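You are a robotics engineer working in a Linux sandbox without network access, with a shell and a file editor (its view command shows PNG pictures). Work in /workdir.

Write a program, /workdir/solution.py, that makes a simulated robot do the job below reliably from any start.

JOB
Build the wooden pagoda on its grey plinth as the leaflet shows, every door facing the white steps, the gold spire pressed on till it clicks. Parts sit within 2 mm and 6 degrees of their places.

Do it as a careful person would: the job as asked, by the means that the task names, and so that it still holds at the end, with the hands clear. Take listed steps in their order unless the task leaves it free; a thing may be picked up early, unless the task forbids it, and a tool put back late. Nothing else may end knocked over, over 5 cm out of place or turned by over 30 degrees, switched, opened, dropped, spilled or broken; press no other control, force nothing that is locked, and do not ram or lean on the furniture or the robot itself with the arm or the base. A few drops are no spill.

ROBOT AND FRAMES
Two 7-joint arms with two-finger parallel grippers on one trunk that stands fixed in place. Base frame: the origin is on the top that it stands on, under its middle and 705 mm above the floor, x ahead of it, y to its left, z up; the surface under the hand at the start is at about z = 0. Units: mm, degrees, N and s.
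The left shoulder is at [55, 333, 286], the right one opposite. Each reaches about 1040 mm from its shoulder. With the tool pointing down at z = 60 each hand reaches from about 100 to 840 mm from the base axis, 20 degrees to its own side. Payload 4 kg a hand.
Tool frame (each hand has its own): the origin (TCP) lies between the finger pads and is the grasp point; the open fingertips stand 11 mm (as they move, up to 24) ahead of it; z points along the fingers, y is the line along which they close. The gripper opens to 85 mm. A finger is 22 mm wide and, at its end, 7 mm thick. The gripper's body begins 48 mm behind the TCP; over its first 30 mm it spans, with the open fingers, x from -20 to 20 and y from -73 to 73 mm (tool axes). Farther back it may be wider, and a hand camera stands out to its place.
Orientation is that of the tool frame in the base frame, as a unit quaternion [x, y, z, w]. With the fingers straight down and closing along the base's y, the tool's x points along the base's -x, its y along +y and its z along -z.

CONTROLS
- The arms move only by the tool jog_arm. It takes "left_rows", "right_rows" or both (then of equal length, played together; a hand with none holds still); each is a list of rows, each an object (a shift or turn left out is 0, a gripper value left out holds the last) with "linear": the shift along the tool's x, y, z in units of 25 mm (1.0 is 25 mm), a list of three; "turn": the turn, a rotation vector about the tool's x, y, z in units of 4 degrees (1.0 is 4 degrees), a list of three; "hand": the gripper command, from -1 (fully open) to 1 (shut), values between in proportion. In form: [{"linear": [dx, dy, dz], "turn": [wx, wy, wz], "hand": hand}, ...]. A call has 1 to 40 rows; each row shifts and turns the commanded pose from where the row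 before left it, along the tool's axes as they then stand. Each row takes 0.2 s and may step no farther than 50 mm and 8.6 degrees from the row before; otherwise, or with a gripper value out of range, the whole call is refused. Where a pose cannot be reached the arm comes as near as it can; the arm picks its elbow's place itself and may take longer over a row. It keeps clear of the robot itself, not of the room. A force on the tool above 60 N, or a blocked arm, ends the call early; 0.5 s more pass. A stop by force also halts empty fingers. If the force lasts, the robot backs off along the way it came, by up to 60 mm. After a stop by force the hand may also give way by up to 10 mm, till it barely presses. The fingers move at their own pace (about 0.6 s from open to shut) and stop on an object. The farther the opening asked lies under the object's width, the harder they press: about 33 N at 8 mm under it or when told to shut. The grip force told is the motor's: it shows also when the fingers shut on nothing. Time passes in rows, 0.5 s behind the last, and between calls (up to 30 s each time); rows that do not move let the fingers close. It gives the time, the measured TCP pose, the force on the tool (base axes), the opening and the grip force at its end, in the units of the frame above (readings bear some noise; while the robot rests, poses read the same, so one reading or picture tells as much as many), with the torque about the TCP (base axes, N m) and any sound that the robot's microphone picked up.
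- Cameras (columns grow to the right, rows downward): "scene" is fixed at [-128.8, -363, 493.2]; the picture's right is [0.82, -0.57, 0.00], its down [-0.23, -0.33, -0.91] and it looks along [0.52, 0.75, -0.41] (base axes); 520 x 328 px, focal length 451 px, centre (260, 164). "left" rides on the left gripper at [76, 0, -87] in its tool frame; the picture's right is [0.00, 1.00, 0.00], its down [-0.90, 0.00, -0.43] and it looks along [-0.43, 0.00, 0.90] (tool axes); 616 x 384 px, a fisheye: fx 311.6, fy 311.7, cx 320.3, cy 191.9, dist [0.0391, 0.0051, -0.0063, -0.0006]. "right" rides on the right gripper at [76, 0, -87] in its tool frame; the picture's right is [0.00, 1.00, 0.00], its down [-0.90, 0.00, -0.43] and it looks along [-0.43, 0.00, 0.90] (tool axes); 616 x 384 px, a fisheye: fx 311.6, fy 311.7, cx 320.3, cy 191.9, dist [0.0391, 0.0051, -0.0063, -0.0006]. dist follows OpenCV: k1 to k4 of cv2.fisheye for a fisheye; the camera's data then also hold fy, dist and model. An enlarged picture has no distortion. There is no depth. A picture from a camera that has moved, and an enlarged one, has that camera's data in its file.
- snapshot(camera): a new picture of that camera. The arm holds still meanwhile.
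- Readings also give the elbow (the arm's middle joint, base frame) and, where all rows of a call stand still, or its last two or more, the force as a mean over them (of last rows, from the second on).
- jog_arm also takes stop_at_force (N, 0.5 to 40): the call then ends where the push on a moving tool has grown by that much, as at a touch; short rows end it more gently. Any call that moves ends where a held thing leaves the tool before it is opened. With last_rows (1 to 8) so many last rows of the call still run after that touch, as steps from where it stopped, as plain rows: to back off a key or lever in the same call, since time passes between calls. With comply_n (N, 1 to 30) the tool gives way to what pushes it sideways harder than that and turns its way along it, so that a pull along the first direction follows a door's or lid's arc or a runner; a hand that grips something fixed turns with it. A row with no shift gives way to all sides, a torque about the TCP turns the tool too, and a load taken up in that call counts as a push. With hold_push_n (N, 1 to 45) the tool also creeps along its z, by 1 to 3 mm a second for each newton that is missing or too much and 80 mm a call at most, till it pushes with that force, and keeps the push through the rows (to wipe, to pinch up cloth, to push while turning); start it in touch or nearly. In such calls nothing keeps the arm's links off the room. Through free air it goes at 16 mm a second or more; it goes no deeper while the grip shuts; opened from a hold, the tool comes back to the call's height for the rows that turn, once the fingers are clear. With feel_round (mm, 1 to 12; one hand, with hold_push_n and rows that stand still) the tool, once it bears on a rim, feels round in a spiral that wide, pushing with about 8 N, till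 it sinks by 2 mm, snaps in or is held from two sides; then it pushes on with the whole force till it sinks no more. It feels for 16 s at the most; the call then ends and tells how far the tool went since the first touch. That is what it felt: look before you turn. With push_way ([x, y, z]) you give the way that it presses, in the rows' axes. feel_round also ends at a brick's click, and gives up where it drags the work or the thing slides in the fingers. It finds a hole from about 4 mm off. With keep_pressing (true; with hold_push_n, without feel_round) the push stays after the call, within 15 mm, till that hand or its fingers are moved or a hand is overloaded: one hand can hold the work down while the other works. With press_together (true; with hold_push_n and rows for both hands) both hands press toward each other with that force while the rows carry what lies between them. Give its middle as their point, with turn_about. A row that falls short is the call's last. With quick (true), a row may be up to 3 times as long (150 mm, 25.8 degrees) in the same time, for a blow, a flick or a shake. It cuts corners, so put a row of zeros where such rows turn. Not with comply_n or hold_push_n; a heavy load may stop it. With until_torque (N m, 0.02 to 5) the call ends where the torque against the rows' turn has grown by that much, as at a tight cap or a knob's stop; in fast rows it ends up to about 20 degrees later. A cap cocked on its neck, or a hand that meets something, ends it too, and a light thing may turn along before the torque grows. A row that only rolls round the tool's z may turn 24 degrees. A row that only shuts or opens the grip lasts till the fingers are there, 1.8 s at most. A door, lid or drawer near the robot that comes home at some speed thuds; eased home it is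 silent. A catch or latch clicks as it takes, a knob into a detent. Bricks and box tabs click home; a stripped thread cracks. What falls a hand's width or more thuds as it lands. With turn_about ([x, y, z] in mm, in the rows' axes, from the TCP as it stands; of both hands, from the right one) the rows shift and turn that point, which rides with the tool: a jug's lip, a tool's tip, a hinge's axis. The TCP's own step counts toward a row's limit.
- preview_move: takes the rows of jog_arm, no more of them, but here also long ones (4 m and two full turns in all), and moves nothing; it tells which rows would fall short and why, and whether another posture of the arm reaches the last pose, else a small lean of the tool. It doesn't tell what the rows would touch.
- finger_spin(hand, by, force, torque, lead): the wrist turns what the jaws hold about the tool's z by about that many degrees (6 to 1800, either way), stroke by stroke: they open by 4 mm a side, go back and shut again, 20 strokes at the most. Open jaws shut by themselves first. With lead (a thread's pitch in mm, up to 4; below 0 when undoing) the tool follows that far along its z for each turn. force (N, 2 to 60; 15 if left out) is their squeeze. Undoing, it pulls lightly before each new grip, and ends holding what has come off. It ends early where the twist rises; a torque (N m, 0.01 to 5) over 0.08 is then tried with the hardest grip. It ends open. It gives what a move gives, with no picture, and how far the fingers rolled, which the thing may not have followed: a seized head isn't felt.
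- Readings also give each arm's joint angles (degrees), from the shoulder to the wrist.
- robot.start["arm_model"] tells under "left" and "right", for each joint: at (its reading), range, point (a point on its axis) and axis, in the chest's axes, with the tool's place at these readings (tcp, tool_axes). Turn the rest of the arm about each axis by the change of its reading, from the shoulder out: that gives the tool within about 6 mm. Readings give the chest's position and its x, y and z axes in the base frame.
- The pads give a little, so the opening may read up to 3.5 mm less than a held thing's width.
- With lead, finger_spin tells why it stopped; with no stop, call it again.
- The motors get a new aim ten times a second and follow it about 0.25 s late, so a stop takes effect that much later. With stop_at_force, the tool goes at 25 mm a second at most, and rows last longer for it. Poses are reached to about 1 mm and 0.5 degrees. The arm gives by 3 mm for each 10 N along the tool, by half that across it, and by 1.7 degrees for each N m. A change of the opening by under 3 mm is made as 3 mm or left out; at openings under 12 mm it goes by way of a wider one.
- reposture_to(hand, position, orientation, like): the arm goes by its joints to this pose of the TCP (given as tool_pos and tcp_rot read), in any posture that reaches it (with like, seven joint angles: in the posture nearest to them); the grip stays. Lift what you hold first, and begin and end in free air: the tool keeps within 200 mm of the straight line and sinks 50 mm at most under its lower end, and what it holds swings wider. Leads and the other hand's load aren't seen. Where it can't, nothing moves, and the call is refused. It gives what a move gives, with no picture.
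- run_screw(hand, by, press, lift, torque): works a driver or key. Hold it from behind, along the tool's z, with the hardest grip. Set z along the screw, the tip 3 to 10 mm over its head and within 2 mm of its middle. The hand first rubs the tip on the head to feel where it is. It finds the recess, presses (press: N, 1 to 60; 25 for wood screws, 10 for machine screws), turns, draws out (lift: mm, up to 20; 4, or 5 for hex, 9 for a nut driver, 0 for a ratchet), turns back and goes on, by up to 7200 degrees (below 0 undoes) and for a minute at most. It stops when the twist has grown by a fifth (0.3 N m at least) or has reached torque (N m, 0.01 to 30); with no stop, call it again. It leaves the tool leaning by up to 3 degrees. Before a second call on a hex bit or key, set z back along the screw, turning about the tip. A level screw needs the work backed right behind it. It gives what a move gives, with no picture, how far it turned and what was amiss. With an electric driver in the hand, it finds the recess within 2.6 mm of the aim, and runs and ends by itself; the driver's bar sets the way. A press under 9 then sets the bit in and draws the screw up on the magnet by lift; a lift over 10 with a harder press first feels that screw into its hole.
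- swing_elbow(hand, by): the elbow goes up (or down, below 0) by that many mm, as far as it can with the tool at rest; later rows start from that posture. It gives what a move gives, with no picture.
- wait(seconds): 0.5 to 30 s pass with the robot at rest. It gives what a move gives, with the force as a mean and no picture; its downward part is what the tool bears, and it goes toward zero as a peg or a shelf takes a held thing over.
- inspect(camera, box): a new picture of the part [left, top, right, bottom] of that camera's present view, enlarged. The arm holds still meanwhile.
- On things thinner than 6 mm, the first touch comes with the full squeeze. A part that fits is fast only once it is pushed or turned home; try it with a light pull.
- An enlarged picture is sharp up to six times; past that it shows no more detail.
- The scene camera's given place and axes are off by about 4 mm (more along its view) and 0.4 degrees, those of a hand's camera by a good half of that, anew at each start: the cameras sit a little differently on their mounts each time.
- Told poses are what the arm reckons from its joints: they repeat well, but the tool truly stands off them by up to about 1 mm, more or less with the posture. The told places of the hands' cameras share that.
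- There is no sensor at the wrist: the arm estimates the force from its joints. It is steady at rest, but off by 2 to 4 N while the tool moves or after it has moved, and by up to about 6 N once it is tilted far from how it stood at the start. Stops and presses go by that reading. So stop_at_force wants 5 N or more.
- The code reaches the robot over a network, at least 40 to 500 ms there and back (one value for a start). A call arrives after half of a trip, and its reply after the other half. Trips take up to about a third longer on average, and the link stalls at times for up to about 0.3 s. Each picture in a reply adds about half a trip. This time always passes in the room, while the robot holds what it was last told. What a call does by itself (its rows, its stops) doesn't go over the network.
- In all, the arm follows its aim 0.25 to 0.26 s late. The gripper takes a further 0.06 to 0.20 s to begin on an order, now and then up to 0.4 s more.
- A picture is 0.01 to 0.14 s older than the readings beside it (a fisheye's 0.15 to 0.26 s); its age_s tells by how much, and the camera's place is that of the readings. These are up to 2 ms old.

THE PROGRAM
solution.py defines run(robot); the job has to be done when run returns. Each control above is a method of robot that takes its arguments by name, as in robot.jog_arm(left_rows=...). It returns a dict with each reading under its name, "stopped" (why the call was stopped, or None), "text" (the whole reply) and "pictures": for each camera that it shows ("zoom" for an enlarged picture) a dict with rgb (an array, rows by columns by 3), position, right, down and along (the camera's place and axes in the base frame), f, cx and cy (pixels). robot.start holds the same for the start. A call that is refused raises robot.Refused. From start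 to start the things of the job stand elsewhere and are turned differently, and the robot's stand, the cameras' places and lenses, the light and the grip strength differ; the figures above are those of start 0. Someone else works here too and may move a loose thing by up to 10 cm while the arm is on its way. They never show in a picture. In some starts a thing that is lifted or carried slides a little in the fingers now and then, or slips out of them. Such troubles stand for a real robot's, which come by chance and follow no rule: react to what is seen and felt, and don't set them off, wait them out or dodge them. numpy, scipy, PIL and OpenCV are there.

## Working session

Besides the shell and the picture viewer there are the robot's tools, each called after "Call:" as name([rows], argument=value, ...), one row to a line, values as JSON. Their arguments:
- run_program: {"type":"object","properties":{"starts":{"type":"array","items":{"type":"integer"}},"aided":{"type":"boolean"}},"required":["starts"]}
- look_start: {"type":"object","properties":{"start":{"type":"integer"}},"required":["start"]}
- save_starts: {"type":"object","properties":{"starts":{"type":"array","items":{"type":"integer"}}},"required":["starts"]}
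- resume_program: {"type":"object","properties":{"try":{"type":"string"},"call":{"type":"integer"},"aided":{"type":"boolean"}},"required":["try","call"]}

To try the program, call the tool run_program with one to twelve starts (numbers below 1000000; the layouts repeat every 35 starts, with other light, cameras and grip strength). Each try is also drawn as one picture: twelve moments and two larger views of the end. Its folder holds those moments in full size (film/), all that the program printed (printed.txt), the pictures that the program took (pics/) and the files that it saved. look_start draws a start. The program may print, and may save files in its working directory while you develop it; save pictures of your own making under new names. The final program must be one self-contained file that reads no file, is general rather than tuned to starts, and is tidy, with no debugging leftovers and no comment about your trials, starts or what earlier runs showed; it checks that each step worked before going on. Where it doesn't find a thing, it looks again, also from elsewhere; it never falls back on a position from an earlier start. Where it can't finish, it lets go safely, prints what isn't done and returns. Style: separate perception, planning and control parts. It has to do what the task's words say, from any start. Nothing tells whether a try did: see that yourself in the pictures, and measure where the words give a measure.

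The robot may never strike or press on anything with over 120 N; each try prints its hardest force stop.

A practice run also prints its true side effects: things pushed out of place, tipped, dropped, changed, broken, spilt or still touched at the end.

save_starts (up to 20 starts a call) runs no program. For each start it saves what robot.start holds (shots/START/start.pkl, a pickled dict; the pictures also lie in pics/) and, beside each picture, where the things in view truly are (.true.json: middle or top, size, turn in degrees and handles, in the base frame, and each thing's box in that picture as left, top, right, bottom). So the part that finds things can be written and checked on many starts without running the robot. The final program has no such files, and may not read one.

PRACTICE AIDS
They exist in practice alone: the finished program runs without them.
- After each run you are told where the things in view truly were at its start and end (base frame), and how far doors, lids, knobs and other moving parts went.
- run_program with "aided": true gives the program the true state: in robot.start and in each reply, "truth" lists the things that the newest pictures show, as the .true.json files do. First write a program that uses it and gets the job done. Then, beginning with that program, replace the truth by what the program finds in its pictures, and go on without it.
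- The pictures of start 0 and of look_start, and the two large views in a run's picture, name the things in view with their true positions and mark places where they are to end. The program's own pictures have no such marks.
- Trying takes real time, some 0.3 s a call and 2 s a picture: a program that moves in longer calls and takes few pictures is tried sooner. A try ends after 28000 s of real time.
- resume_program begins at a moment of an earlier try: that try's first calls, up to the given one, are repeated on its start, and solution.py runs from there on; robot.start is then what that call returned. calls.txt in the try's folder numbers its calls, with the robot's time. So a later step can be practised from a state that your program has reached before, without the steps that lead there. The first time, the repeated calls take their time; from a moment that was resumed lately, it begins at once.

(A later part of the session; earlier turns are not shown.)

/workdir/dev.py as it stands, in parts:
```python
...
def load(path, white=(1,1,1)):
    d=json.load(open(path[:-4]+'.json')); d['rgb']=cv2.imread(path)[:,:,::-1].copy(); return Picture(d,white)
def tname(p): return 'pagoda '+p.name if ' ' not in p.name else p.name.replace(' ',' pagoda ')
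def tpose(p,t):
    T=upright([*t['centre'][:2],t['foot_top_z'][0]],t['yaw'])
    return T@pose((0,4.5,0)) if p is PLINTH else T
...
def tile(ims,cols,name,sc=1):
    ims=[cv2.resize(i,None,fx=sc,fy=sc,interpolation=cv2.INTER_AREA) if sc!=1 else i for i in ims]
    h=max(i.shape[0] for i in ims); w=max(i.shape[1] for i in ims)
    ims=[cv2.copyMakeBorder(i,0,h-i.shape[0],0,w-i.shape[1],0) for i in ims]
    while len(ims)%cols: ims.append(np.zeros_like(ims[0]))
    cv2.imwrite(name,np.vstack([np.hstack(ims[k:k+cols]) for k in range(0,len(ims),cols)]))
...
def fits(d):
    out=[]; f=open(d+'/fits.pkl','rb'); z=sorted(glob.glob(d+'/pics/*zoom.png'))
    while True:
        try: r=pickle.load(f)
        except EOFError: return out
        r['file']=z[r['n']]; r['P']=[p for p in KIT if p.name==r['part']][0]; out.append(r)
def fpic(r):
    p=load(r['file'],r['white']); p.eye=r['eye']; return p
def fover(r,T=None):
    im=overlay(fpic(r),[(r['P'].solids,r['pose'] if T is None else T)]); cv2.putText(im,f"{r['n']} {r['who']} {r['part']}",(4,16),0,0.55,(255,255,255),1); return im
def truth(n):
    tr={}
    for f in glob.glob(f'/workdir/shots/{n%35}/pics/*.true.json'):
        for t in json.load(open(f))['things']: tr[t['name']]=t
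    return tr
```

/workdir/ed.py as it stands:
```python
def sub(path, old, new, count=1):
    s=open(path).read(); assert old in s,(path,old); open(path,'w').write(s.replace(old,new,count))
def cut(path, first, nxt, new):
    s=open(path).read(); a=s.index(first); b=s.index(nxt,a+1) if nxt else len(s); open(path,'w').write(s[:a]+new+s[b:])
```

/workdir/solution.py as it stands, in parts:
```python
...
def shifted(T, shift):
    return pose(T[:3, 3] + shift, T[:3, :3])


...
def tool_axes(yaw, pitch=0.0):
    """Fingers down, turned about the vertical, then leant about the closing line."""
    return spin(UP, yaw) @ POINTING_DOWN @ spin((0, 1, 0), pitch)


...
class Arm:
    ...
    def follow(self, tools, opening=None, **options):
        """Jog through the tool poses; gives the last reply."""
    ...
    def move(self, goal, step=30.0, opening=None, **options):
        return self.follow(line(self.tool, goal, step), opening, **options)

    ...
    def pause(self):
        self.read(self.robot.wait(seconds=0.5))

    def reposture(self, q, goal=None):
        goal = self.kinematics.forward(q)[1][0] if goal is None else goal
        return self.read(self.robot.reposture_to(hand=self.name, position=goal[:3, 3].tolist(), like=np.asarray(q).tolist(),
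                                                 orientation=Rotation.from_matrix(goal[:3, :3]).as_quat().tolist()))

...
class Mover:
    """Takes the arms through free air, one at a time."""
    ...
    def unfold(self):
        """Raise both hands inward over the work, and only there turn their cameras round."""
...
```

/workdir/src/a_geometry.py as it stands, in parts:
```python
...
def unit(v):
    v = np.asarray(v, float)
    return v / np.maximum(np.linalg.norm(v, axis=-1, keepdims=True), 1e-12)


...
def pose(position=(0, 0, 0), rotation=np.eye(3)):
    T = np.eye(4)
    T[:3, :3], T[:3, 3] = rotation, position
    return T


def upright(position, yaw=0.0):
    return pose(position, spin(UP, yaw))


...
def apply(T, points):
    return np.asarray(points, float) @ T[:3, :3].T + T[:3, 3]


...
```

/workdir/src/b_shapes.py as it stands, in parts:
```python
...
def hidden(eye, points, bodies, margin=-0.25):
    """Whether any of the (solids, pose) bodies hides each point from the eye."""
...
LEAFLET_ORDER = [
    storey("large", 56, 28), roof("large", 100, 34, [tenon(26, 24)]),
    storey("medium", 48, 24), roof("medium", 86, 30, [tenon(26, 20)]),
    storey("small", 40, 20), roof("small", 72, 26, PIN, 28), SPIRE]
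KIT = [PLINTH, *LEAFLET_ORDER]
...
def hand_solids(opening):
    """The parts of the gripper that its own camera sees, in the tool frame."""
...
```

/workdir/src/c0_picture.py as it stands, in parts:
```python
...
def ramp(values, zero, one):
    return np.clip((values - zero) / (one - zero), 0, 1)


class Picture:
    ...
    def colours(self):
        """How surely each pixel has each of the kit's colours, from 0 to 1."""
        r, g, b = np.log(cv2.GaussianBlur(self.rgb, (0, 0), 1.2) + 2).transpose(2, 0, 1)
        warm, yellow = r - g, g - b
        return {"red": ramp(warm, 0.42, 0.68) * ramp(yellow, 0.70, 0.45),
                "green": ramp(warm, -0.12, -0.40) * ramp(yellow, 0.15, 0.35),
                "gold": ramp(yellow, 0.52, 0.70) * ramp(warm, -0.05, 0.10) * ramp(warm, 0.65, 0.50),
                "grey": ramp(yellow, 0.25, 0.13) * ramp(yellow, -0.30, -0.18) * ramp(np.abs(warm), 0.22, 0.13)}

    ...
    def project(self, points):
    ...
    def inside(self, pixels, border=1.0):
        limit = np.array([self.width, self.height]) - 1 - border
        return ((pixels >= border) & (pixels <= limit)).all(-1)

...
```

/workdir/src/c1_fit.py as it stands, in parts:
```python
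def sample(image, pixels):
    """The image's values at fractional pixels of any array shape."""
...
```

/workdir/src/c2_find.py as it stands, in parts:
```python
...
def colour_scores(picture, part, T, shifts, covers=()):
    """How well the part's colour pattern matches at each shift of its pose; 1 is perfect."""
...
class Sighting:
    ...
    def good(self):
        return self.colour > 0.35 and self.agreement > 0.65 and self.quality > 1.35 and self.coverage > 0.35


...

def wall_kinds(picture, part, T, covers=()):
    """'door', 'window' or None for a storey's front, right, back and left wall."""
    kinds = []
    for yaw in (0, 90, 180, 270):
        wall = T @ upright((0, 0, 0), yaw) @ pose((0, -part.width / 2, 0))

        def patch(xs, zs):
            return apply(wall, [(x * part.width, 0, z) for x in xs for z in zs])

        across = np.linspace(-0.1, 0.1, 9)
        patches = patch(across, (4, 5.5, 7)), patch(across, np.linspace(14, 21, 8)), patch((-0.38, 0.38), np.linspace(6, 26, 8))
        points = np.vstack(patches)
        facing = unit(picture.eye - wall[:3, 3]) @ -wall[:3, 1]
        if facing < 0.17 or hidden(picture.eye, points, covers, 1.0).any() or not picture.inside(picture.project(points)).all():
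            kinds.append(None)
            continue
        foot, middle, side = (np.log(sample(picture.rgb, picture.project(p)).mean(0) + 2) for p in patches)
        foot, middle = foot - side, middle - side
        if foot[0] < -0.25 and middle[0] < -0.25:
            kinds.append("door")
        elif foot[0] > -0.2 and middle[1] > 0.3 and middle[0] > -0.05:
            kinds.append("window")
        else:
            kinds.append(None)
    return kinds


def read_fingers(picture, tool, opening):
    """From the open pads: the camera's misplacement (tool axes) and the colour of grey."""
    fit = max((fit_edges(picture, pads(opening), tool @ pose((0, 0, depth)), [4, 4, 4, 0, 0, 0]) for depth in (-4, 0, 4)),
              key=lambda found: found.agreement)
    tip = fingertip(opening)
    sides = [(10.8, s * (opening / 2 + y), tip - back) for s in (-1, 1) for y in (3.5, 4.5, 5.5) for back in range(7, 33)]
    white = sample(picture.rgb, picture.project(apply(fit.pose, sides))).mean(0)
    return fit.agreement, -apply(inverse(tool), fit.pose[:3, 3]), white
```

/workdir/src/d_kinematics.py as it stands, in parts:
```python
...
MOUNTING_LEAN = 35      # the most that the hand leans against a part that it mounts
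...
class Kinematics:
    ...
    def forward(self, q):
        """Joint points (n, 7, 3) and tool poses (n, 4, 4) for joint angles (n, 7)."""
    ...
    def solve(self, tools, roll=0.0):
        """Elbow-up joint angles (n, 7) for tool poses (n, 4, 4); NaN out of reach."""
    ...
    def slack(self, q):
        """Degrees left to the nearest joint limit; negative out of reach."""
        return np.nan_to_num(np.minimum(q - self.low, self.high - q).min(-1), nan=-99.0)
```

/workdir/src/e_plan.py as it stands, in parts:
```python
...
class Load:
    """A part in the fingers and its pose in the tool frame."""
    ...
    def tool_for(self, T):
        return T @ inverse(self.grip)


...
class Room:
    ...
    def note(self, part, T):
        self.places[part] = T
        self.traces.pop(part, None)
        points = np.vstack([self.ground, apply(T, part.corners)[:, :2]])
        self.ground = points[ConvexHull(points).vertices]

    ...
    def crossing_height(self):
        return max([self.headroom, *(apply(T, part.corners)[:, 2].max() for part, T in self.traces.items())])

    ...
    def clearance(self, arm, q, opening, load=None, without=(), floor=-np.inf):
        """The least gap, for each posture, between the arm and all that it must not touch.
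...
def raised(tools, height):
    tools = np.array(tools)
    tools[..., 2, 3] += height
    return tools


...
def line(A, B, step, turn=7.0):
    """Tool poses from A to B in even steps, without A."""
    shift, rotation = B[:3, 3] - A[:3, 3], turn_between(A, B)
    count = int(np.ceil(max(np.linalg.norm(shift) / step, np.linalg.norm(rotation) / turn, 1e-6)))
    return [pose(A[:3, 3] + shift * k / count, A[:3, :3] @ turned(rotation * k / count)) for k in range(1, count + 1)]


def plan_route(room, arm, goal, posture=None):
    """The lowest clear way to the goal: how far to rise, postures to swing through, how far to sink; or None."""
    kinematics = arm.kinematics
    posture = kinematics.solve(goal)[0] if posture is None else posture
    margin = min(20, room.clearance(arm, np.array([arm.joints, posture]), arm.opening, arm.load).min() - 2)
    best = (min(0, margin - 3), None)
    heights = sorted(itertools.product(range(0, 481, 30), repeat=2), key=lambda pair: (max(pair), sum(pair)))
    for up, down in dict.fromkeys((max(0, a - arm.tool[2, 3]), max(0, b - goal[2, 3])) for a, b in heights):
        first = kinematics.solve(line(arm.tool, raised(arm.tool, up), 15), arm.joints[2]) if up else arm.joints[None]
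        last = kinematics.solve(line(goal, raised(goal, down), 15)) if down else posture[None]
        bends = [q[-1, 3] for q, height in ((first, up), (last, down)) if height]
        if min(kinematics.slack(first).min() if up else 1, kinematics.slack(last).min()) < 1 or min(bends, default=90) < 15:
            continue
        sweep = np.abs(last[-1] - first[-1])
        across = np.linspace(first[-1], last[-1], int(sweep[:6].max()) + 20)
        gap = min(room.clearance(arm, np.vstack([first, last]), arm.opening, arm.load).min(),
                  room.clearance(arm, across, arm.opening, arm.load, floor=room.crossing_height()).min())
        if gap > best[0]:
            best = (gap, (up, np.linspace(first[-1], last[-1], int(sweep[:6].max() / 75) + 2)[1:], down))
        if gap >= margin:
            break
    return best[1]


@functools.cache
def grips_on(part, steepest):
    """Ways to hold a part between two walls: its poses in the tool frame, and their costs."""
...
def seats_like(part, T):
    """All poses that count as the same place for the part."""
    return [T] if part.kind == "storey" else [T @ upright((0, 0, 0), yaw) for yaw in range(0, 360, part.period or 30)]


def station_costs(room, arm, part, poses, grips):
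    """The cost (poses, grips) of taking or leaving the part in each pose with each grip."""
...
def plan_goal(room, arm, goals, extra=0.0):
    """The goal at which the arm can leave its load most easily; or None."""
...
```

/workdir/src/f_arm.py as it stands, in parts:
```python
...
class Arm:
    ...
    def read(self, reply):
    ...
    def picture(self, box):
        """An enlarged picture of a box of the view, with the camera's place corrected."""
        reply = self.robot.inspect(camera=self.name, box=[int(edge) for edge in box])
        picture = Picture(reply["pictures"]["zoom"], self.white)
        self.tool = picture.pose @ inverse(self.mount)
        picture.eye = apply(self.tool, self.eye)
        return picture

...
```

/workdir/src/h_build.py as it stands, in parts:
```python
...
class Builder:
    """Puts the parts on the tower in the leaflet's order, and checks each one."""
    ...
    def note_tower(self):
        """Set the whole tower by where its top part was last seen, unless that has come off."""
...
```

```bash
cd /workdir && python - <<'E'
from ed import *
cut('src/c2_find.py','def wall_kinds','def read_fingers','''def wall_kinds(picture, part, T, covers=()):
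    """'door', 'window' or None for a storey's front, right, back and left wall."""
    kinds = []
    for yaw in (0, 90, 180, 270):
        wall = T @ upright((0, 0, 0), yaw) @ pose((0, -part.width / 2, 0))
        patches = [apply(wall, [(x * part.width, 0, z) for x in xs for z in zs])
                   for zs in ((4, 5.5, 7), np.linspace(14, 21, 8)) for xs in (np.linspace(-0.1, 0.1, 9), (-0.38, 0.38))]
        points = np.vstack(patches)
        facing = unit(picture.eye - wall[:3, 3]) @ -wall[:3, 1]
        if facing < 0.15 or hidden(picture.eye, points, covers, 1.0).any() or not picture.inside(picture.project(points)).all():
            kinds.append(None)
            continue
        colours = np.array([np.log(sample(picture.rgb, picture.project(patch)).mean(0) + 2) for patch in patches])
        (foot_red, _, _), (red, green, _) = colours[::2] - colours[1::2]
        kinds.append("door" if max(foot_red, red) < -0.4 else "window" if foot_red > -0.45 and red > 0 and green > 0.3 else None)
    return kinds


''')
E
cat > t5.py <<'E'
# offline planning test on all layouts
exec(open("dev.py").read()); exec("".join(open(f).read() for f in sorted(glob.glob("src/[f-h]*.py"))))
import time
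class R: Refused=ValueError
def setq(arm,q): arm.joints=np.array(q,float); arm.tool=arm.kinematics.forward(q)[1][0]
def builder(n):
    r=R(); r.start=pickle.load(open(f'shots/{n}/start.pkl','rb')); b=Builder(r); tr=truth(n)
    for p in KIT: b.room.note(p,tpose(p,tr[tname(p)]))
    b.note_tower()
    for p in LEAFLET_ORDER: b.room.spots[p]=b.places[p]
    return b
if __name__=='__main__':
  for n in map(int,sys.argv[1:]) if sys.argv[1:] else range(35):
    b=builder(n); t0=time.time(); out=[]
    for p in LEAFLET_ORDER:
        seat=b.seat(); seats=seats_like(p,seat); home=b.places[p]; word=''
        grips,costs=grips_on(p,MOUNTING_LEAN)
        for arm in b.arms:
            for a in b.arms: setq(a,a.resting); a.opening=85; a.load=None
            b.places[p]=home
            cost=costs+station_costs(b.room,arm,p,[home],grips)[0]+station_costs(b.room,arm,p,seats,grips).min(0)
            order=[i for i in np.argsort(cost) if np.isfinite(cost[i])]
            for i in order[:1]+order[-1:]:
                for a in b.arms: setq(a,a.resting); a.opening=85; a.load=None
                b.places[p]=home; load=Load(p,grips[i])
                pick=load.tool_for(home); r1=plan_route(b.room,arm,raised(pick,70))
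                del b.places[p]; arm.load=load; arm.opening=p.grip_width; setq(arm,arm.kinematics.solve(raised(pick,30))[0])
                tool=load.tool_for(plan_goal(b.room,arm,seats))
                r2=plan_route(b.room,arm,raised(tool,40))
                b.places[p]=seat; arm.load=None; arm.opening=85; setq(arm,arm.kinematics.solve(raised(tool,70))[0])
                r3=plan_route(b.room,arm,arm.kinematics.forward(arm.resting)[1][0],arm.resting)
                word+=f"{arm.name[0]}{cost[i]:.0f}"+''.join('' if x else f'!{k}' for k,x in enumerate((r1,r2,r3)))
        out.append(word or 'NONE')
        b.places[p]=seat; b.tower.append(p)
    print(n,' '.join(f'{o:17s}' for o in out),round(time.time()-t0,1),flush=True)
E
(python t5.py $(seq 0 17) > o1.txt &  python t5.py $(seq 18 34) > o2.txt; wait); cat o1.txt o2.txt
```

```text
0 l4l14r12!0r12!0   l1l90             l8l11             l2l35r6r18        l4l34             l1l44             l1l68             1.6
1 l7l11r1r12        l4l52r1r16        l2l13r8r13        l1l17r0r16        l2l72r6r13        l1l16r1r20        l12l24r2r73       2.5
2 l7l14             l5l83             l9l12r13!2r16     l4l16r16r16       l12l12r12r12      l1l16             l1l23             2.8
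3 l7l17             l9l15             l7l11r2r16        l5l16r1r53        l3l35r2r11        l1l52             l1l19             1.9
4 l1l19             l1l22             l8l14             l1l51             l4l35             l1l15             l1l22             1.1
5 l12l12            l7l15             l10l12r8r19       l4l52r10r47       l6l38r8r12        l1l16             l1l96             2.3
6 l6l11r2r15        l3l15r1r17        l2l15r6r13        l1l18r1r14        l2l12r8r22        l1l30r1r20        l11l22r1r21       3.3
7 l7l15r1r40        l3l39r1r17        l2l14r4r12        l1l17r1r15        l1l12r5r11        l1l21r1r19        l11l18r2r61       2.3
8 l5l11r1r11        l1l42r1r16        l2l38r8r37        l1l17r0r13        l2l75r6r12        l1l21r1r17        l10l22r1r50       2.5
9 l5l11             l2l15             l4l12r6r81        l0l56r7r16        l2l16r6r16        l0l15             l1l23             1.7
10 l4l14r2r12        l6l15r1r19        l2l22r9r13        l0l18r2r16        l2l56r13r15       l1l21r1r21        l11l20r2r21       2.4
11 l5l12r2r13        l3l15r1r16        l2l23r5r12        l1l18r1r15        l1l57r8r13        l1l17r1r15        l10l62r1r19       2.9
12 l7l11r1r13        l4l15r1r16        l1l15r3r51        l0l19r0r18        l1l13r6r12        l1l20r0r20        l13l54r2r67       3.4
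13 l3l11r0r17        l2l15r0r68        l2l13r5r12        l1l25r0r30        l2l12r5r12        l1l21r1r21        l9l16r1r18        2.7
14 l7l11             l8l15             l8l11             l4l16r6r20        l3l35r6r72        l1l17             l1l23             2.2
15 l2l15             l1l15             l11l12            l0l19r21r24       l5l37             l0l18             l1l18             1.7
16 l10l16            l7l65             l6l12r6r18        l3l51r10r21       l4l14r8r18        l1l15             l1l87             1.8
17 l5l18r1r16        l4l15r0r16        l2l18r5r11        l1l17r0r15        l1l12r6r18        l1l16r1r15        l11l17r1r18       2.7
18 l4l11             l2l15             l11l14            l4l55r13r23       l7l11             l1l16             l1l41             2.2
19 l7l14r2r15        l2l77r1r17        l2l12r6r12        l1l20r0r15        l2l79r11r11       l1l23r0r23        l10l22r1r81       2.8
20 l2l15             l1l45             l6l12r6r6         l0l15r7r20        l3l36r7r7         l1l16             l1l21             1.9
21 l6l11             l6l15             r9r14             l3l15r10r61       l7l36             l1l19             l1l23             1.9
22 l1l10             l1l15             l10l11            l4l16r25!2r25!2   l9l11             l1l15             l1l23             2.1
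23 l4l11r0r13        l2l15r0r16        l2l13r6r12        l0l18r0r17        l2l12r6r13        l1l20r1r21        l10l17r1r20       3.2
24 l9l16             l4l15             l4l11r2r10        l1l15r1r54        l1l35r1r31        l3l15r9!0r22      l1l43             2.2
25 l4l11r2r14        l1l15r0r48        l2l12r4r12        l1l17r0r16        l2l12r8r11        l1l21r0r18        l8l16r1r24        3.9
26 l7l11r2r11        l3l15r1r16        l2l27r5r14        l1l53r0r50        l2l47r9r11        l1l16r0r21        l13l18r2r46       3.0
27 l6l11r2r13        l4l15r0r42        l2l12r6r12        l1l19r0r17        l2l12r11r11       l1l15r1r21        l11l16r1r33       2.4
28 l9l16             l6l15             l8l12r6r17        l2l54r7r50        l4l37r9r14        l0l15             l1l24             2.0
29 NONE              l10l15            l8l11r1r14        l6l17r3r16        l7l14r4r9         l1l16             l1l34             2.0
30 l5l11             l5l15             NONE              l5l55r13r16       l9l11             l1l19             l1l22             1.7
31 l5l13r3r66        l5l15r1r17        l2l35r14r16       l0l27r5r17        l3l13             l1l15r1r16        l11l18r1r29       2.9
32 l3l11r0r37        l1l15r0r38        l2l14r5r12        l1l18r0r17        l2l12r5r11        l1l50r0r48        l9l16r1r19        2.5
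33 l1l16             l1l63             l7l13r13r15       l0l53r16r59       l6l11r13r13       l1l47             l1l19             1.5
34 l4l11             l2l15             l7l11r10r12       l1l55r13r20       l7l7r11r12        l1l16             l1l24             2.5
```

```bash
cd /workdir && python - <<'E'
from ed import *
cut('src/e_plan.py','def plan_route','@functools.cache\ndef grips_on','''def swing(postures, step):
    """Postures along straight lines through the given ones, no more than `step` degrees apart; without the first."""
    return np.vstack([np.linspace(a, b, int(np.abs(b - a)[:6].max() / step) + 2)[1:] for a, b in zip(postures, postures[1:])])


def climb(arm, tool, posture, height):
    """The postures in which the tool rises straight to a height; None if it cannot."""
    if height <= tool[2, 3]:
        return posture[None]
    q = arm.kinematics.solve(line(tool, raised(tool, height - tool[2, 3]), 15), posture[2])
    return q if arm.kinematics.slack(q).min() > 1 and q[-1, 3] > 15 else None


def detours(arm, first, last):
    """Postures to pass through between two others: none, then ever more folded up on the way."""
    yield []
    for share in (0.3, 0.6, 1.0):
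        folded = [q + share * (arm.resting - q) * [0, 1, 1, 1, 1, 1, 0] for q in (first, last)]
        yield from ([folded[0]], [folded[1]], folded)


def plan_route(room, arm, goal, posture=None):
    """The simplest clear way to the goal: how far to rise, postures to swing through, how far to sink; or None."""
    posture = arm.kinematics.solve(goal)[0] if posture is None else posture
    margin = min(20, room.clearance(arm, np.array([arm.joints, posture]), arm.opening, arm.load).min() - 2)
    ends = []
    for tool, q in (arm.tool, arm.joints), (goal, posture):
        climbs = {max(0, height - tool[2, 3]): climb(arm, tool, q, height) for height in range(0, 481, 30)}
        ends.append([(rise, path[-1], room.clearance(arm, path, arm.opening, arm.load).min())
                     for rise, path in climbs.items() if path is not None])
    pairs = sorted(itertools.product(*ends), key=lambda pair: max(pair[0][0] + arm.tool[2, 3], pair[1][0] + goal[2, 3]))
    routes = itertools.zip_longest(*(detours(arm, first[1], last[1]) for first, last in pairs))
    best = (min(0, margin - 3), None)
    for ways in routes:
        for ((up, first, rising), (down, last, sinking)), way in zip(pairs, ways):
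            gap, postures = min(rising, sinking), [first, *way, last]
            if gap > best[0]:
                gap = min(gap, room.clearance(arm, swing(postures, 1), arm.opening, arm.load, floor=room.crossing_height()).min())
            if gap > best[0]:
                best = (gap, (up, swing(postures, 75), down))
            if gap >= margin:
                return best[1]
        if best[0] > margin / 2:
            break
    return best[1]


''')
E
(python t5.py 0 2 22 24 29 30 > o1.txt &  python t5.py 1 3 4 15 18 21 > o2.txt; wait); cat o1.txt o2.txt
```

```text
0 l4l14r12r12       l1l90             l8l11             l2l35r6r18        l4l34             l1l44             l1l68             2.7
2 l7l14             l5l83             l9l12r13r16       l4l16r16r16       l12l12r12r12      l1l16             l1l23             3.7
22 l1l10             l1l15             l10l11            l4l16r25r25       l9l11             l1l15             l1l23             2.8
24 l9l16             l4l15             l4l11r2r10        l1l15r1r54        l1l35r1r31        l3l15r9r22        l1l43             3.6
29 NONE              l10l15            l8l11r1r14        l6l17r3r16        l7l14r4r9         l1l16             l1l34             2.8
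30 l5l11             l5l15             NONE              l5l55r13r16       l9l11             l1l19             l1l22             2.3
1 l7l11r1r12        l4l52r1r16        l2l13r8r13        l1l17r0r16        l2l72r6r13        l1l16r1r20        l12l24r2r73       4.2
3 l7l17             l9l15             l7l11r2r16        l5l16r1r53        l3l35r2r11        l1l52             l1l19             3.1
4 l1l19             l1l22             l8l14             l1l51             l4l35             l1l15             l1l22             2.1
15 l2l15             l1l15             l11l12            l0l19r21r24       l5l37             l0l18             l1l18             2.7
18 l4l11             l2l15             l11l14            l4l55r13r23       l7l11             l1l16             l1l41             2.9
21 l6l11             l6l15             r9r14             l3l15r10r61       l7l36             l1l19             l1l23             2.6
```

```bash
cd /workdir && cat > t9.py <<'E'
from dev import *
ims=[]; allq=[]
for d in sorted(glob.glob('runs/01[5-9]_start*')+glob.glob('runs/0[2-9]*_start*')):
    if not os.path.exists(d+'/fits.pkl'): continue
    for r in fits(d):
        c,a,v=r['q']
        if r['who'] in ('locate','grasp','measure_load'):
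            allq.append((c,a,v))
            if c<0.6 or a<0.8:
                print(d[5:],r['n'],r['who'],r['part'],np.round(r['q'],2))
                pic=fpic(r); im=fover(r); ims.append(cv2.resize(im,(260,260)))
                ims.append(cv2.resize(cv2.cvtColor((pic.colours[r['P'].colour]*255).astype(np.uint8),cv2.COLOR_GRAY2BGR),(260,260)))
print(len(allq))
tile(ims[-36:],6,'v.png')
E
python t9.py
```

```text
015_start1 39 locate medium storey [0.5 1.  1. ]
015_start29 19 grasp large storey [0.57 1.   1.  ]
015_start29 24 grasp large storey [0.49 0.98 1.  ]
015_start29 25 measure_load large storey [0.58 0.99 0.84]
015_start29 31 grasp large roof [0.92 0.79 0.86]
015_start29 36 grasp large roof [0.96 0.79 0.85]
015_start29 61 measure_load medium storey [0.46 1.   0.86]
015_start29 62 measure_load medium storey [0.53 1.   0.85]
015_start29 107 measure_load small roof [0.88 0.78 0.72]
015_start29 116 locate spire [0.6 0.6 1. ]
015_start30 14 grasp large storey [0.38 0.99 1.  ]
015_start30 15 measure_load large storey [0.58 1.   0.86]
015_start30 21 grasp large roof [0.48 0.48 0.79]
015_start30 32 grasp medium storey [0.26 0.57 0.98]
015_start30 34 grasp medium storey [0.16 0.68 1.  ]
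015_start30 36 grasp medium storey [0.16 0.66 1.  ]
015_start30 38 grasp medium storey [0.15 0.57 1.  ]
015_start30 40 grasp medium storey [0.15 0.62 1.  ]
015_start30 42 grasp medium storey [0.16 0.61 1.  ]
015_start30 44 grasp medium storey [0.17 0.61 1.  ]
015_start30 46 grasp medium storey [0.17 0.53 1.  ]
015_start30 48 grasp medium storey [0.24 0.6  1.  ]
015_start30 50 grasp medium storey [0.2  0.55 1.  ]
017_start2 27 locate medium storey [0.45 0.99 1.  ]
017_start2 29 grasp medium storey [0.3 1.  1. ]
017_start3 14 locate large storey [0.17 0.48 0.91]
017_start3 19 grasp large storey [0.41 0.99 1.  ]
017_start3 20 measure_load large storey [0.55 0.99 0.84]
017_start3 75 measure_load small storey [0.42 1.   0.83]
017_start3 76 measure_load small storey [0.49 1.   0.83]
017_start30 14 grasp large storey [0.35 0.99 1.  ]
017_start30 16 grasp large storey [0.36 1.   1.  ]
017_start30 17 measure_load large storey [0.51 1.   0.86]
017_start30 31 grasp medium storey [0.31 0.98 1.  ]
017_start30 32 locate medium storey [0.56 1.   1.  ]
017_start30 33 grasp medium storey [0.28 1.   1.  ]
017_start30 40 grasp medium storey [0.52 0.98 1.  ]
017_start30 45 locate medium storey [0.56 0.98 1.  ]
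017_start30 53 locate small storey [0.59 1.   1.  ]
017_start30 62 grasp small storey [0.34 1.   1.  ]
017_start30 64 grasp small storey [0.44 0.98 1.  ]
017_start30 65 measure_load small storey [0.42 1.   0.8 ]
017_start4 14 grasp large storey [0.56 1.   1.  ]
017_start4 27 locate medium storey [0.58 1.   1.  ]
017_start4 32 measure_load medium storey [0.51 1.   0.83]
017_start4 33 measure_load medium storey [0.54 1.   0.83]
017_start4 46 grasp small storey [0.57 1.   1.  ]
017_start4 49 measure_load small storey [0.56 1.   0.81]
017_start5 17 measure_load large storey [0.53 1.   0.86]
017_start5 18 measure_load large storey [0.57 1.   0.86]
017_start5 38 grasp medium storey [0.32 0.98 1.  ]
017_start5 53 locate small storey [0.59 1.   1.  ]
521
```

View /workdir/v.png

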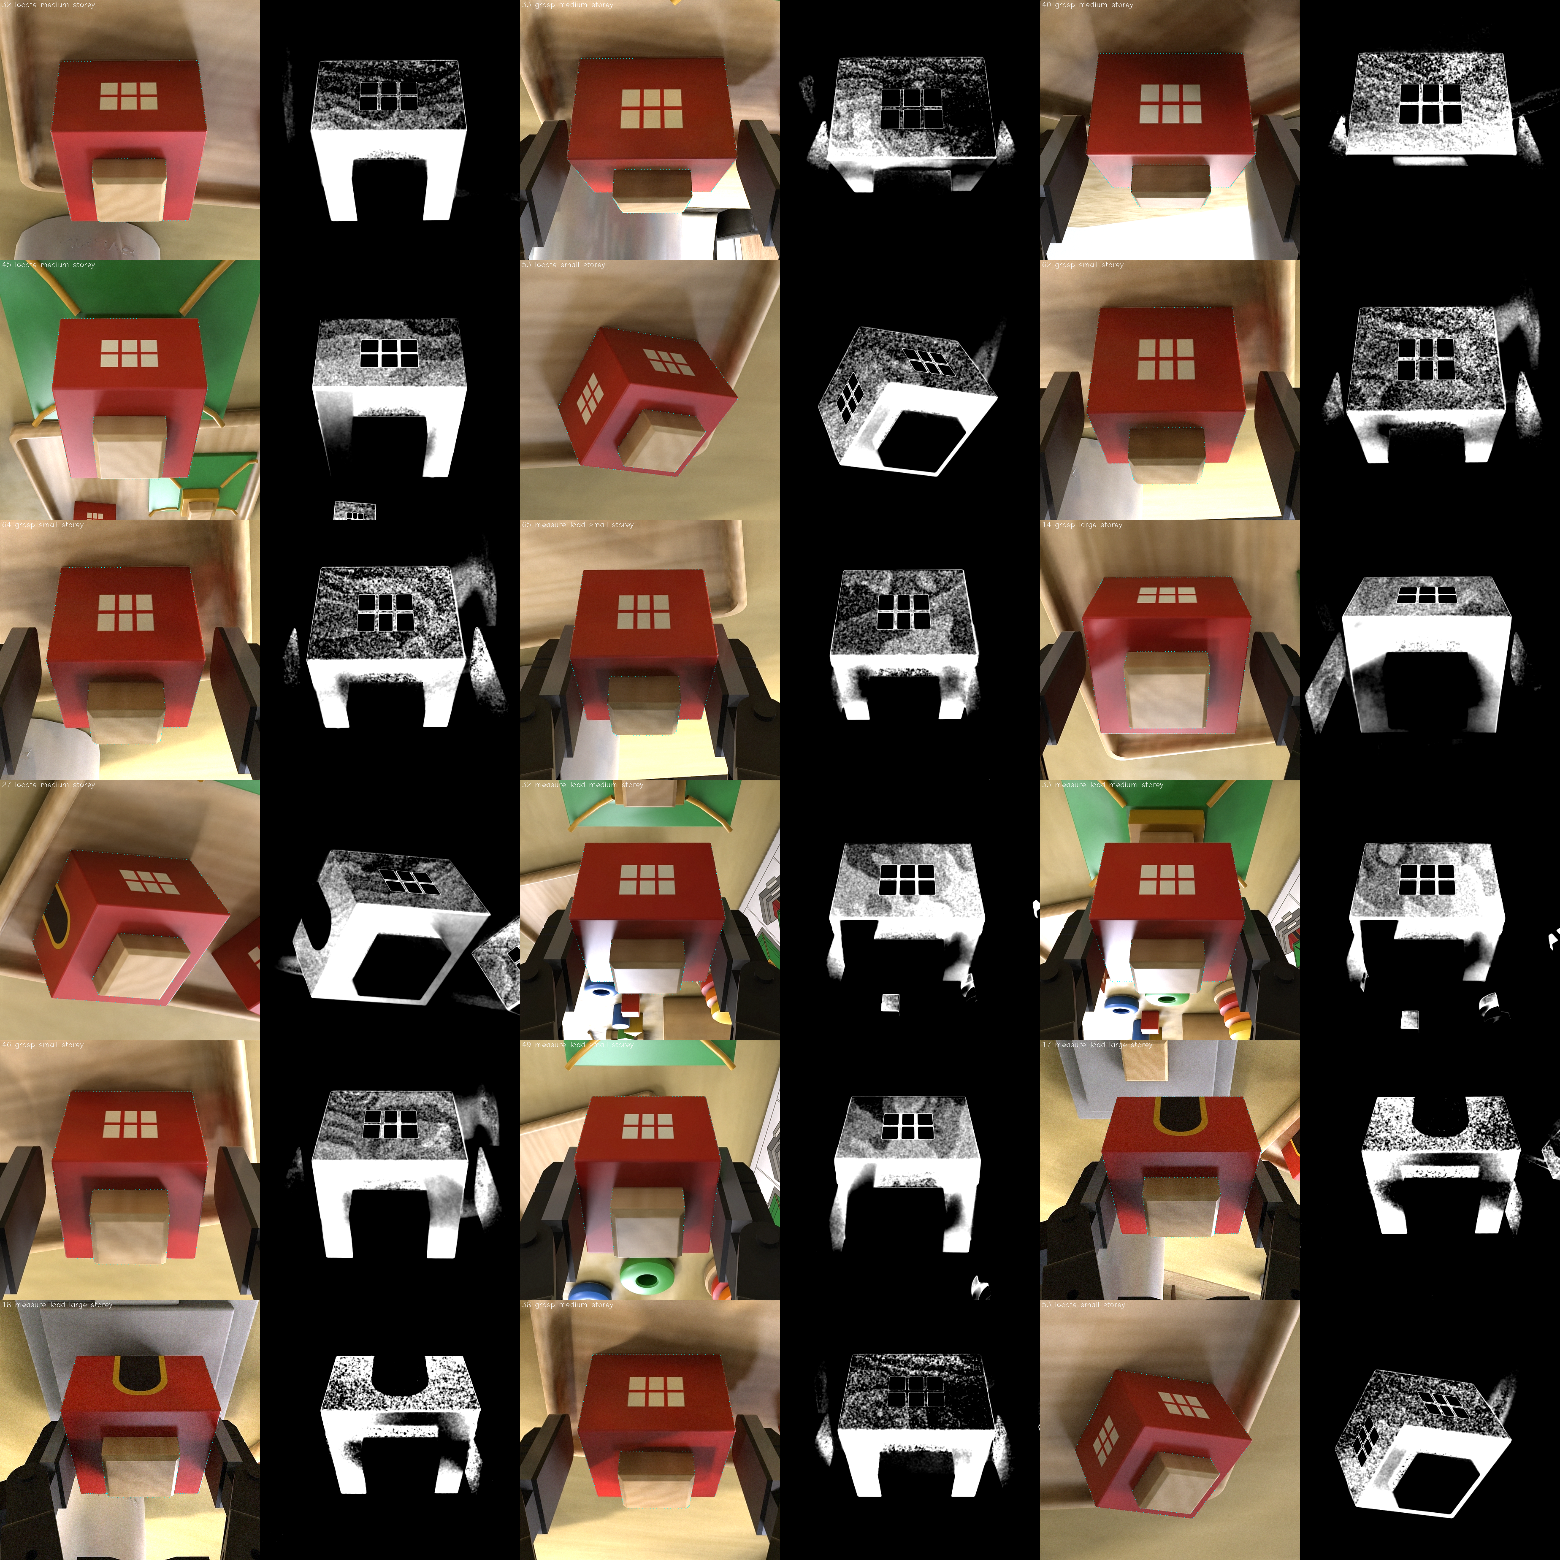

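```bash
cd /workdir && python - <<'E'
from ed import *
sub('src/c0_picture.py','ramp(warm, 0.42, 0.68) * ramp(yellow, 0.70, 0.45)','ramp(warm, 0.42, 0.68) * ramp(yellow - 0.7 * warm, 0.25, 0.02)')
sub('src/c2_find.py','return self.colour > 0.35 and self.agreement > 0.65 and self.quality > 1.35 and self.coverage > 0.35',
 'return self.coverage > 0.35 and self.agreement > 0.65 and self.quality > (1.15 if self.agreement > 0.95 else 1.35)')
E
cat t7.py; cat > t10.py <<'E'
from dev import *
for d in sorted(glob.glob('runs/017_start*')):
    o=[]
    for r in fits(d):
        if r['P'].kind=='storey' and r['who'] in ('locate','grasp','measure_load') and r['q'][1]>0.9:
            o.append((r['q'][0],colour_scores(fpic(r),r['P'],r['pose'],np.zeros(3),[(hand_solids(round(r['opening'])),r['tool'])])[0]))
    print(d,np.percentile(o,[0,10,50],axis=0).T.ravel())
E
python t10.py
```

```text
exec(open('dev.py').read())
import time
for d in sys.argv[1:]:
    n=int(d.split('start')[1]); tr=truth(n)
    z=sorted(glob.glob(d+'/pics/*zoom.png')); cal=calib(z[1]); tiles=[loadc(f,cal) for f in z[2:5]]; out=[]; t=time.time()
    for p in KIT:
        Tt=tpose(p,tr[tname(p)]); c=[]
        for pic in tiles: c+=candidates(pic,p,[lying(p,0,floor=0 if p is PLINTH else 6)],[(hand_solids(85),tool_of(pic))])
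        ok=[s for s,T in c if np.linalg.norm(T[:2,3]-Tt[:2,3])<15]; bad=[s for s,T in c if np.linalg.norm(T[:2,3]-Tt[:2,3])>=15]
        out.append(f"{p.name[0]}{p.kind[:2]} {max(ok,default=0):.2f}/{max(bad,default=0):.2f}({len(bad)})")
    print(d[-7:],' '.join(out),round(time.time()-t,1))
runs/017_start2 [0.3  0.55 0.95 0.51 0.82 0.96]
runs/017_start3 [0.41 0.65 0.81 0.55 0.74 0.89]
runs/017_start30 [0.28 0.37 0.78 0.68 0.74 0.88]
runs/017_start4 [0.51 0.56 0.74 0.66 0.73 0.88]
runs/017_start5 [0.32 0.63 0.86 0.65 0.79 0.91]
runs/017_start6 [0.71 0.74 0.89 0.73 0.76 0.9 ]
```

```bash
cd /workdir && for s in 30 4 5 6; do echo == $s; grep -E "^(plan|hover|lowered|felt|SEATED|pressed)" runs/017_start$s/printed.txt | sed 's/row [0-9]* (.*//' | awk '/^plan/{printf "\n"} {printf "%s | ", $0}' | sed 's/ error//; s/lowered [a-z]* [a-z]*/low/; s/SEATED [a-z]* [a-z]*/SEAT/; s/  */ /g'; done; head -c 1200 shots/0/pics/000_right.true.json
```

```text
== 30

plan large storey left lean -14 | 
plan large storey left lean -14 | hover [-0.99 0.69 11.15] | low [-1.2 0.64 -0.56] stopped in | SEAT [-0.5 0.6 -1.4] 0.1 | 
plan large roof left lean -7 | hover [-0.33 0.49 12.2 ] | low [-0.33 0.28 1.1 ] stopped in | SEAT [-0.5 -0. 0.3] 0.1 | 
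plan medium storey left lean -28 | 
plan medium storey left lean -35 | 
plan medium storey right lean 0 | 
plan medium storey left lean -35 | hover [-0.41 0.17 11.78] | low [-0.55 -0.54 0.58] stopped in | SEAT [-0.4 -0.3 -0.6] 0.3 | 
plan medium roof left lean -7 | hover [ 0.18 0.91 11.31] | low [ 0.48 -0. -0.19] stopped in | SEAT [ 0.7 -0.2 -0.5] -0.0 | 
plan small storey left lean -28 | 
plan small storey left lean -21 | hover [-0.82 0.78 11.94] | low [ 0.48 0.19 -0.16] stopped in | SEAT [ 0.5 -0.4 -1.1] -0.3 | 
plan small roof left lean 0 | hover [-0.01 0.82 11.63] | low [-0.02 0.22 -0.67] stopped in | SEAT [ 0. -0.2 -0.9] 0.1 | 
plan spire left lean 0 | hover [-0.43 0.88 12.27] | low[0.1 0.77 1.87] stopped in | SEAT[0.6 0.2 2.8] 31.4 | == 4

plan large storey left lean 0 | hover [ 0.56 -0.14 11.63] | low [ 0.26 -0.74 -0.47] stopped in | SEAT [ 0.1 -0.5 -1.2] -0.2 | 
plan large roof left lean 0 | hover [-0.07 -0.09 11.72] | low [-0.42 -0.23 0.32] stopped in | SEAT [-0.3 0.3 0.1] -0.3 | 
plan medium storey left lean -21 | hover [ 0.19 -0.37 12.52] | low [-0.3 -0.88 0.51] stopped in | SEAT [-0.7 -0. -0.8] -0.1 | 
plan medium roof left lean 0 | hover [-0.38 -1.16 11.56] | low [-0. 0.14 0.07] stopped in | SEAT [ 0. 0.6 -0.6] 0.3 | 
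plan small storey left lean -7 | hover [ 0.21 -0.63 11.39] | low [ 0.31 -0.53 6.89] stopped in | felt [ 1.6 1.57 -0.01] | SEAT [ 0.7 -1.5 -0.7] -0.1 | 
plan small roof left lean 0 | hover [ 0.37 -1.06 12.1 ] | low [ 0.33 0.03 -0.01] stopped in | SEAT [ 0.1 0.5 -0. ] 0.1 | 
plan spire left lean 0 | hover [ 0.57 -0.94 11.96] | low[ 0.38 -0.35 1.77] stopped in | SEAT[0.4 0.4 2.5] -29.6 | == 5

plan large storey left lean -14 | hover [-0.71 0.09 12.31] | low [-0.78 0.23 0.2 ] stopped in | SEAT [-0.2 -0.1 -0.9] 0.1 | 
plan large roof left lean -14 | hover [-0.15 0.47 11.89] | low [-0.1 -0.04 0.91] stopped in | SEAT [ 0.4 -0.1 0.2] 0.0 | 
plan medium storey right lean -21 | 
plan medium storey right lean -14 | hover [ 1.08 0.3 11.8 ] | low [-0.66 0.04 -0.2 ] stopped in | SEAT [-1.2 -0.4 -1.1] -0.1 | 
plan medium roof left lean -7 | hover [-0.17 -0.24 12.26] | low [0.31 0.47 0.05] stopped in | SEAT [ 0.8 -0.2 -0.7] -0.3 | 
plan small storey left lean 0 | hover [-0.98 -0.11 12.23] | low [-0.14 -0.15 -0.47] stopped in | SEAT [ 0.3 0.4 -0.7] -0.0 | 
plan small roof left lean 0 | hover [-0.41 0.15 12.18] | low [-0.58 0.27 0.08] stopped in | SEAT [ 0.1 0.2 -0.1] 0.3 | 
plan spire left lean 0 | hover [-1.02 -0.17 11.58] | low[0.78 0.53 2.38] stopped in | SEAT[ 0.8 -0.5 2.7] 29.8 | == 6

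plan large storey right lean 0 | hover [ 0.28 0.57 12.6 ] | low [ 0.37 0.36 -0.7 ] stopped in | SEAT [ 0.2 0.3 -1.3] -0.1 | 
plan large roof right lean 0 | hover [ 1.32 1.33 12.23] | low [0.34 0.38 0.63] stopped in | SEAT [-0.4 -0.7 0.2] 0.0 | 
plan medium storey left lean 0 | hover [-0.31 -0.75 12.81] | low [-0.6 -0.46 0.91] stopped in | SEAT [-0.1 0.1 0.3] -0.4 | 
plan medium roof right lean 0 | hover [ 1.1 1.52 11.84] | low [0.86 0.56 0.04] stopped in | SEAT [ 0.1 -0.5 -0.4] 0.1 | 
plan small storey left lean 0 | hover [-0.13 -0.64 12.27] | low [ 0.1 -0.18 0.37] stopped in | SEAT [-0.4 0.4 -1.1] 0.4 | 
plan small roof left lean 0 | hover [-0.26 0.12 12.65] | low [-0.06 -0.55 0.54] stopped in | SEAT [-0.1 0. -0.1] 0.1 | 
plan spire right lean 0 | hover [ 0.69 0.62 11.39] | low[0.9 0.71 2.19] stopped in | pressed 16 [1.21 1.09 1.19] 10.8 | SEAT[ 0.6 -0.2 2.3] 29.7 | {"time_s": 0.0, "things": [{"name": "pagoda plinth", "centre": [318.0, 366.0, 17.0], "size": [120.0, 129.0, 34.0], "yaw": -15.0, "tilt": 0, "foot_top_z": [0.0, 34.0], "box": [524, 26, 625, 147]}, {"name": "large pagoda storey", "centre": [179.0, 549.0, 28.0], "size": [56.0, 56.0, 44.0], "yaw": 2.0, "tilt": 0, "foot_top_z": [6.0, 50.0], "box": [627, -10, 672, 55]}, {"name": "large pagoda roof", "centre": [235.0, 683.0, 24.0], "size": [100.0, 100.0, 36.0], "yaw": -72.0, "tilt": 0, "foot_top_z": [6.0, 42.0], "box": [658, 43, 683, 108]}, {"name": "medium pagoda storey", "centre": [182.0, 201.0, 28.0], "size": [48.0, 48.0, 44.0], "yaw": -166.0, "tilt": 0, "foot_top_z": [6.0, 50.0], "box": [460, -70, 530, 1]}, {"name": "medium pagoda roof", "centre": [286.0, 172.0, 24.0], "size": [86.0, 86.0, 36.0], "yaw": -87.0, "tilt": 0, "foot_top_z": [6.0, 42.0], "box": [422, 3, 509, 90]}, {"name": "small pagoda storey", "centre":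 [191.0, 118.0, 28.0], "size": [40.0, 40.0, 44.0], "yaw": -98.0, "tilt": 0, "foot_top_z": [6.0, 50.0], "box": [398, -66, 460, -12]}, {"name": "small pagoda roof", "centre": [279.0, 560.0, 24.0], "size": [72.0, 72.0, 36.0], "yaw": -70.0, "tilt": 0, "foot_top_z": [6.0, 42.0], 
```

```bash
cd /workdir && cp solution.py keep_017.py && cat src/[a-h]*.py > solution.py && cat >> solution.py <<'E'

def run(robot):
    np.set_printoptions(suppress=True, precision=2, linewidth=200)
    m = Mover(robot); m.unfold(); arm = m.arms[1]
    goal = pose((320, -86, 200), tool_axes(0, 0))
    goal = pose((320, -86, 200), tool_axes(180, 0))
    arm.reposture(arm.kinematics.solve(raised(goal, 60))[0])
    def err(tag, g): print(tag, (arm.tool - g)[:3, 3], np.degrees(Rotation.from_matrix(arm.tool[:3, :3] @ g[:3, :3].T).as_rotvec()))
    arm.move(goal, 20); err("down", goal)
    arm.pause(); err("pause", goal)
    for k in range(4):
        arm.move(goal); err("again", goal)
    arm.follow([arm.tool] * 2); err("still", goal)
    for d in ((0, 0, -8), (0, 0, -8), (1, 0, 0), (1, 0, 0), (-1, 0, 0), (-1, 0, 0), (0, 1, 0), (0, -1, 0), (0.4, 0, 0), (-0.4, 0, 0), (0, 0, 0.5), (0, 0, 1), (0,0,-1)):
        g = shifted(arm.tool, d); arm.move(g, 3); err(f"by {d}", g)
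    for k in range(3):
        g = raised(arm.tool, -8); arm.move(g, 3, stop_at_force=8); err("guarded", g)
        arm.move(g, 3); err("  again", g)
    for k in range(3):
        g = raised(arm.tool, -8); arm.move(g, 1.5, stop_at_force=8); err("guarded slow", g)
E
```

```text
(no output)
```

Call:
run_program(starts=[6])

```text
start 6: the program ran to its end; ended at 64 s after 38 calls; force stops 0; side effects: none; picture: runs/018_start6/film.png
truly, at the start (base frame, mm): pagoda plinth middle [323.0, -86.0, 17.0], turned 89.0 degrees; large pagoda storey middle [229.0, 195.0, 28.0], turned -15.0 degrees; large pagoda roof middle [321.0, 308.0, 24.0], turned -89.0 degrees; medium pagoda storey middle [253.0, -230.0, 28.0], turned -174.0 degrees; medium pagoda roof middle [351.0, -274.0, 24.0], turned -95.0 degrees; small pagoda storey middle [249.0, -314.0, 28.0], turned -106.0 degrees; small pagoda roof middle [328.0, 177.0, 24.0], turned -87.0 degrees; pagoda spire middle [223.0, 291.0, 26.0], turned -95.0 degrees; leaflet middle [603.0, -118.0, 133.0], turned -84.0 degrees; teal fish ball middle [478.0, 284.0, 52.0], turned -90.0 degrees; green and orange spiky ball middle [579.0, 269.0, 59.0], turned 11.0 degrees; pink and blue spiky ball middle [535.0, 369.0, 59.0], turned 13.0 degrees; wooden play tray middle [307.0, -272.0, 7.0], turned -92.0 degrees; clear scalloped dish middle [531.0, 308.0, 15.0], turned -90.0 degrees; grey plush raccoon middle [719.0, 226.0, 90.0]; yellow stacking ring middle [500.0, -425.0, 61.0], turned -90.0 degrees
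truly, at the end (base frame, mm): pagoda plinth middle [323.0, -86.0, 17.0], turned 89.0 degrees; large pagoda storey middle [229.0, 195.0, 28.0], turned -15.0 degrees; large pagoda roof middle [321.0, 308.0, 24.0], turned -89.0 degrees; medium pagoda storey middle [253.0, -230.0, 28.0], turned -174.0 degrees; medium pagoda roof middle [351.0, -274.0, 24.0], turned -95.0 degrees; small pagoda storey middle [249.0, -314.0, 28.0], turned -106.0 degrees; small pagoda roof middle [328.0, 177.0, 24.0], turned -87.0 degrees; pagoda spire middle [223.0, 291.0, 26.0], turned -95.0 degrees; wooden play tray middle [307.0, -272.0, 7.0], turned -92.0 degrees; leaflet middle [603.0, -118.0, 133.0], turned -84.0 degrees; green stacking ring middle [365.0, -415.0, 9.0], turned -90.0 degrees; wooden play tray middle [284.0, 246.0, 7.0], turned -95.0 degrees; yellow stacking ring middle [500.0, -425.0, 61.0], turned -90.0 degrees; orange stacking ring middle [500.0, -425.0, 43.0], turned -90.0 degrees; red stacking ring middle [500.0, -425.0, 25.0], turned -90.0 degrees; ring stacker middle [500.0, -425.0, 72.0], turned -90.0 degrees
right fingers 1.0 [-2.8 -2.3  1.2]
left fingers 0.99 [-0.7 -3.5  3.1]
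down [0.2 0.6 0.1] [-0.11  0.   -0.11]
pause [ 0.1  0.5 -0.1] [-0.   -0.11 -0.11]
again [ 0.1  0.5 -0.2] [-0.   -0.11 -0.11]
again [-0.3 -0.4 -0.2] [0.23 0.46 0.46]
again [1.2 0.1 1.1] [-0.   -0.11 -0.11]
again [-1.1  0.  -0.3] [-0.   -0.11 -0.11]
still [-1.1  0.  -0.3] [-0.   -0.11 -0.11]
by (0, 0, -8) [ 0.6 -0.7 -0.1] [0. 0. 0.]
by (0, 0, -8) [-0.2  1.   0. ] [0. 0. 0.]
by (1, 0, 0) [-0.1 -0.7  0.2] [0. 0. 0.]
by (1, 0, 0) [ 0.4  0.3 -0.3] [0. 0. 0.]
by (-1, 0, 0) [-0.5 -0.2  0.1] [0. 0. 0.]
by (-1, 0, 0) [ 0.   0.2 -0.1] [0. 0. 0.]
by (0, 1, 0) [0.7 0.  0.1] [0. 0. 0.]
by (0, -1, 0) [-0.5  0.  -0.2] [0. 0. 0.]
by (0.4, 0, 0) [-0.4  0.1  0. ] [0. 0. 0.]
by (-0.4, 0, 0) [0.4 0.  0. ] [0. 0. 0.]
by (0, 0, 0.5) [ 0.   0.  -0.5] [0. 0. 0.]
by (0, 0, 1) [-0.1 -0.2  0.3] [0. 0. 0.]
by (0, 0, -1) [ 0.  -0.1  0.9] [0. 0. 0.]
guarded [ 0.   0.2 -1.2] [-0.11  0.11 -0.  ]
  again [0.  0.3 0.3] [0. 0. 0.]
guarded [-0.1  0.1  0.3] [0. 0. 0.]
  again [ 0.2  0.  -0.7] [0. 0. 0.]
guarded [ 0.  -1.1  0.1] [0. 0. 0.]
  again [0.5 0.  0.4] [0. 0. 0.]
guarded slow [-0.7  0.2 -0.2] [0. 0. 0.]
guarded slow [0.3 0.4 0.5] [0. 0. 0.]
guarded slow [0.  0.  0.3] [0. 0. 0.]
```

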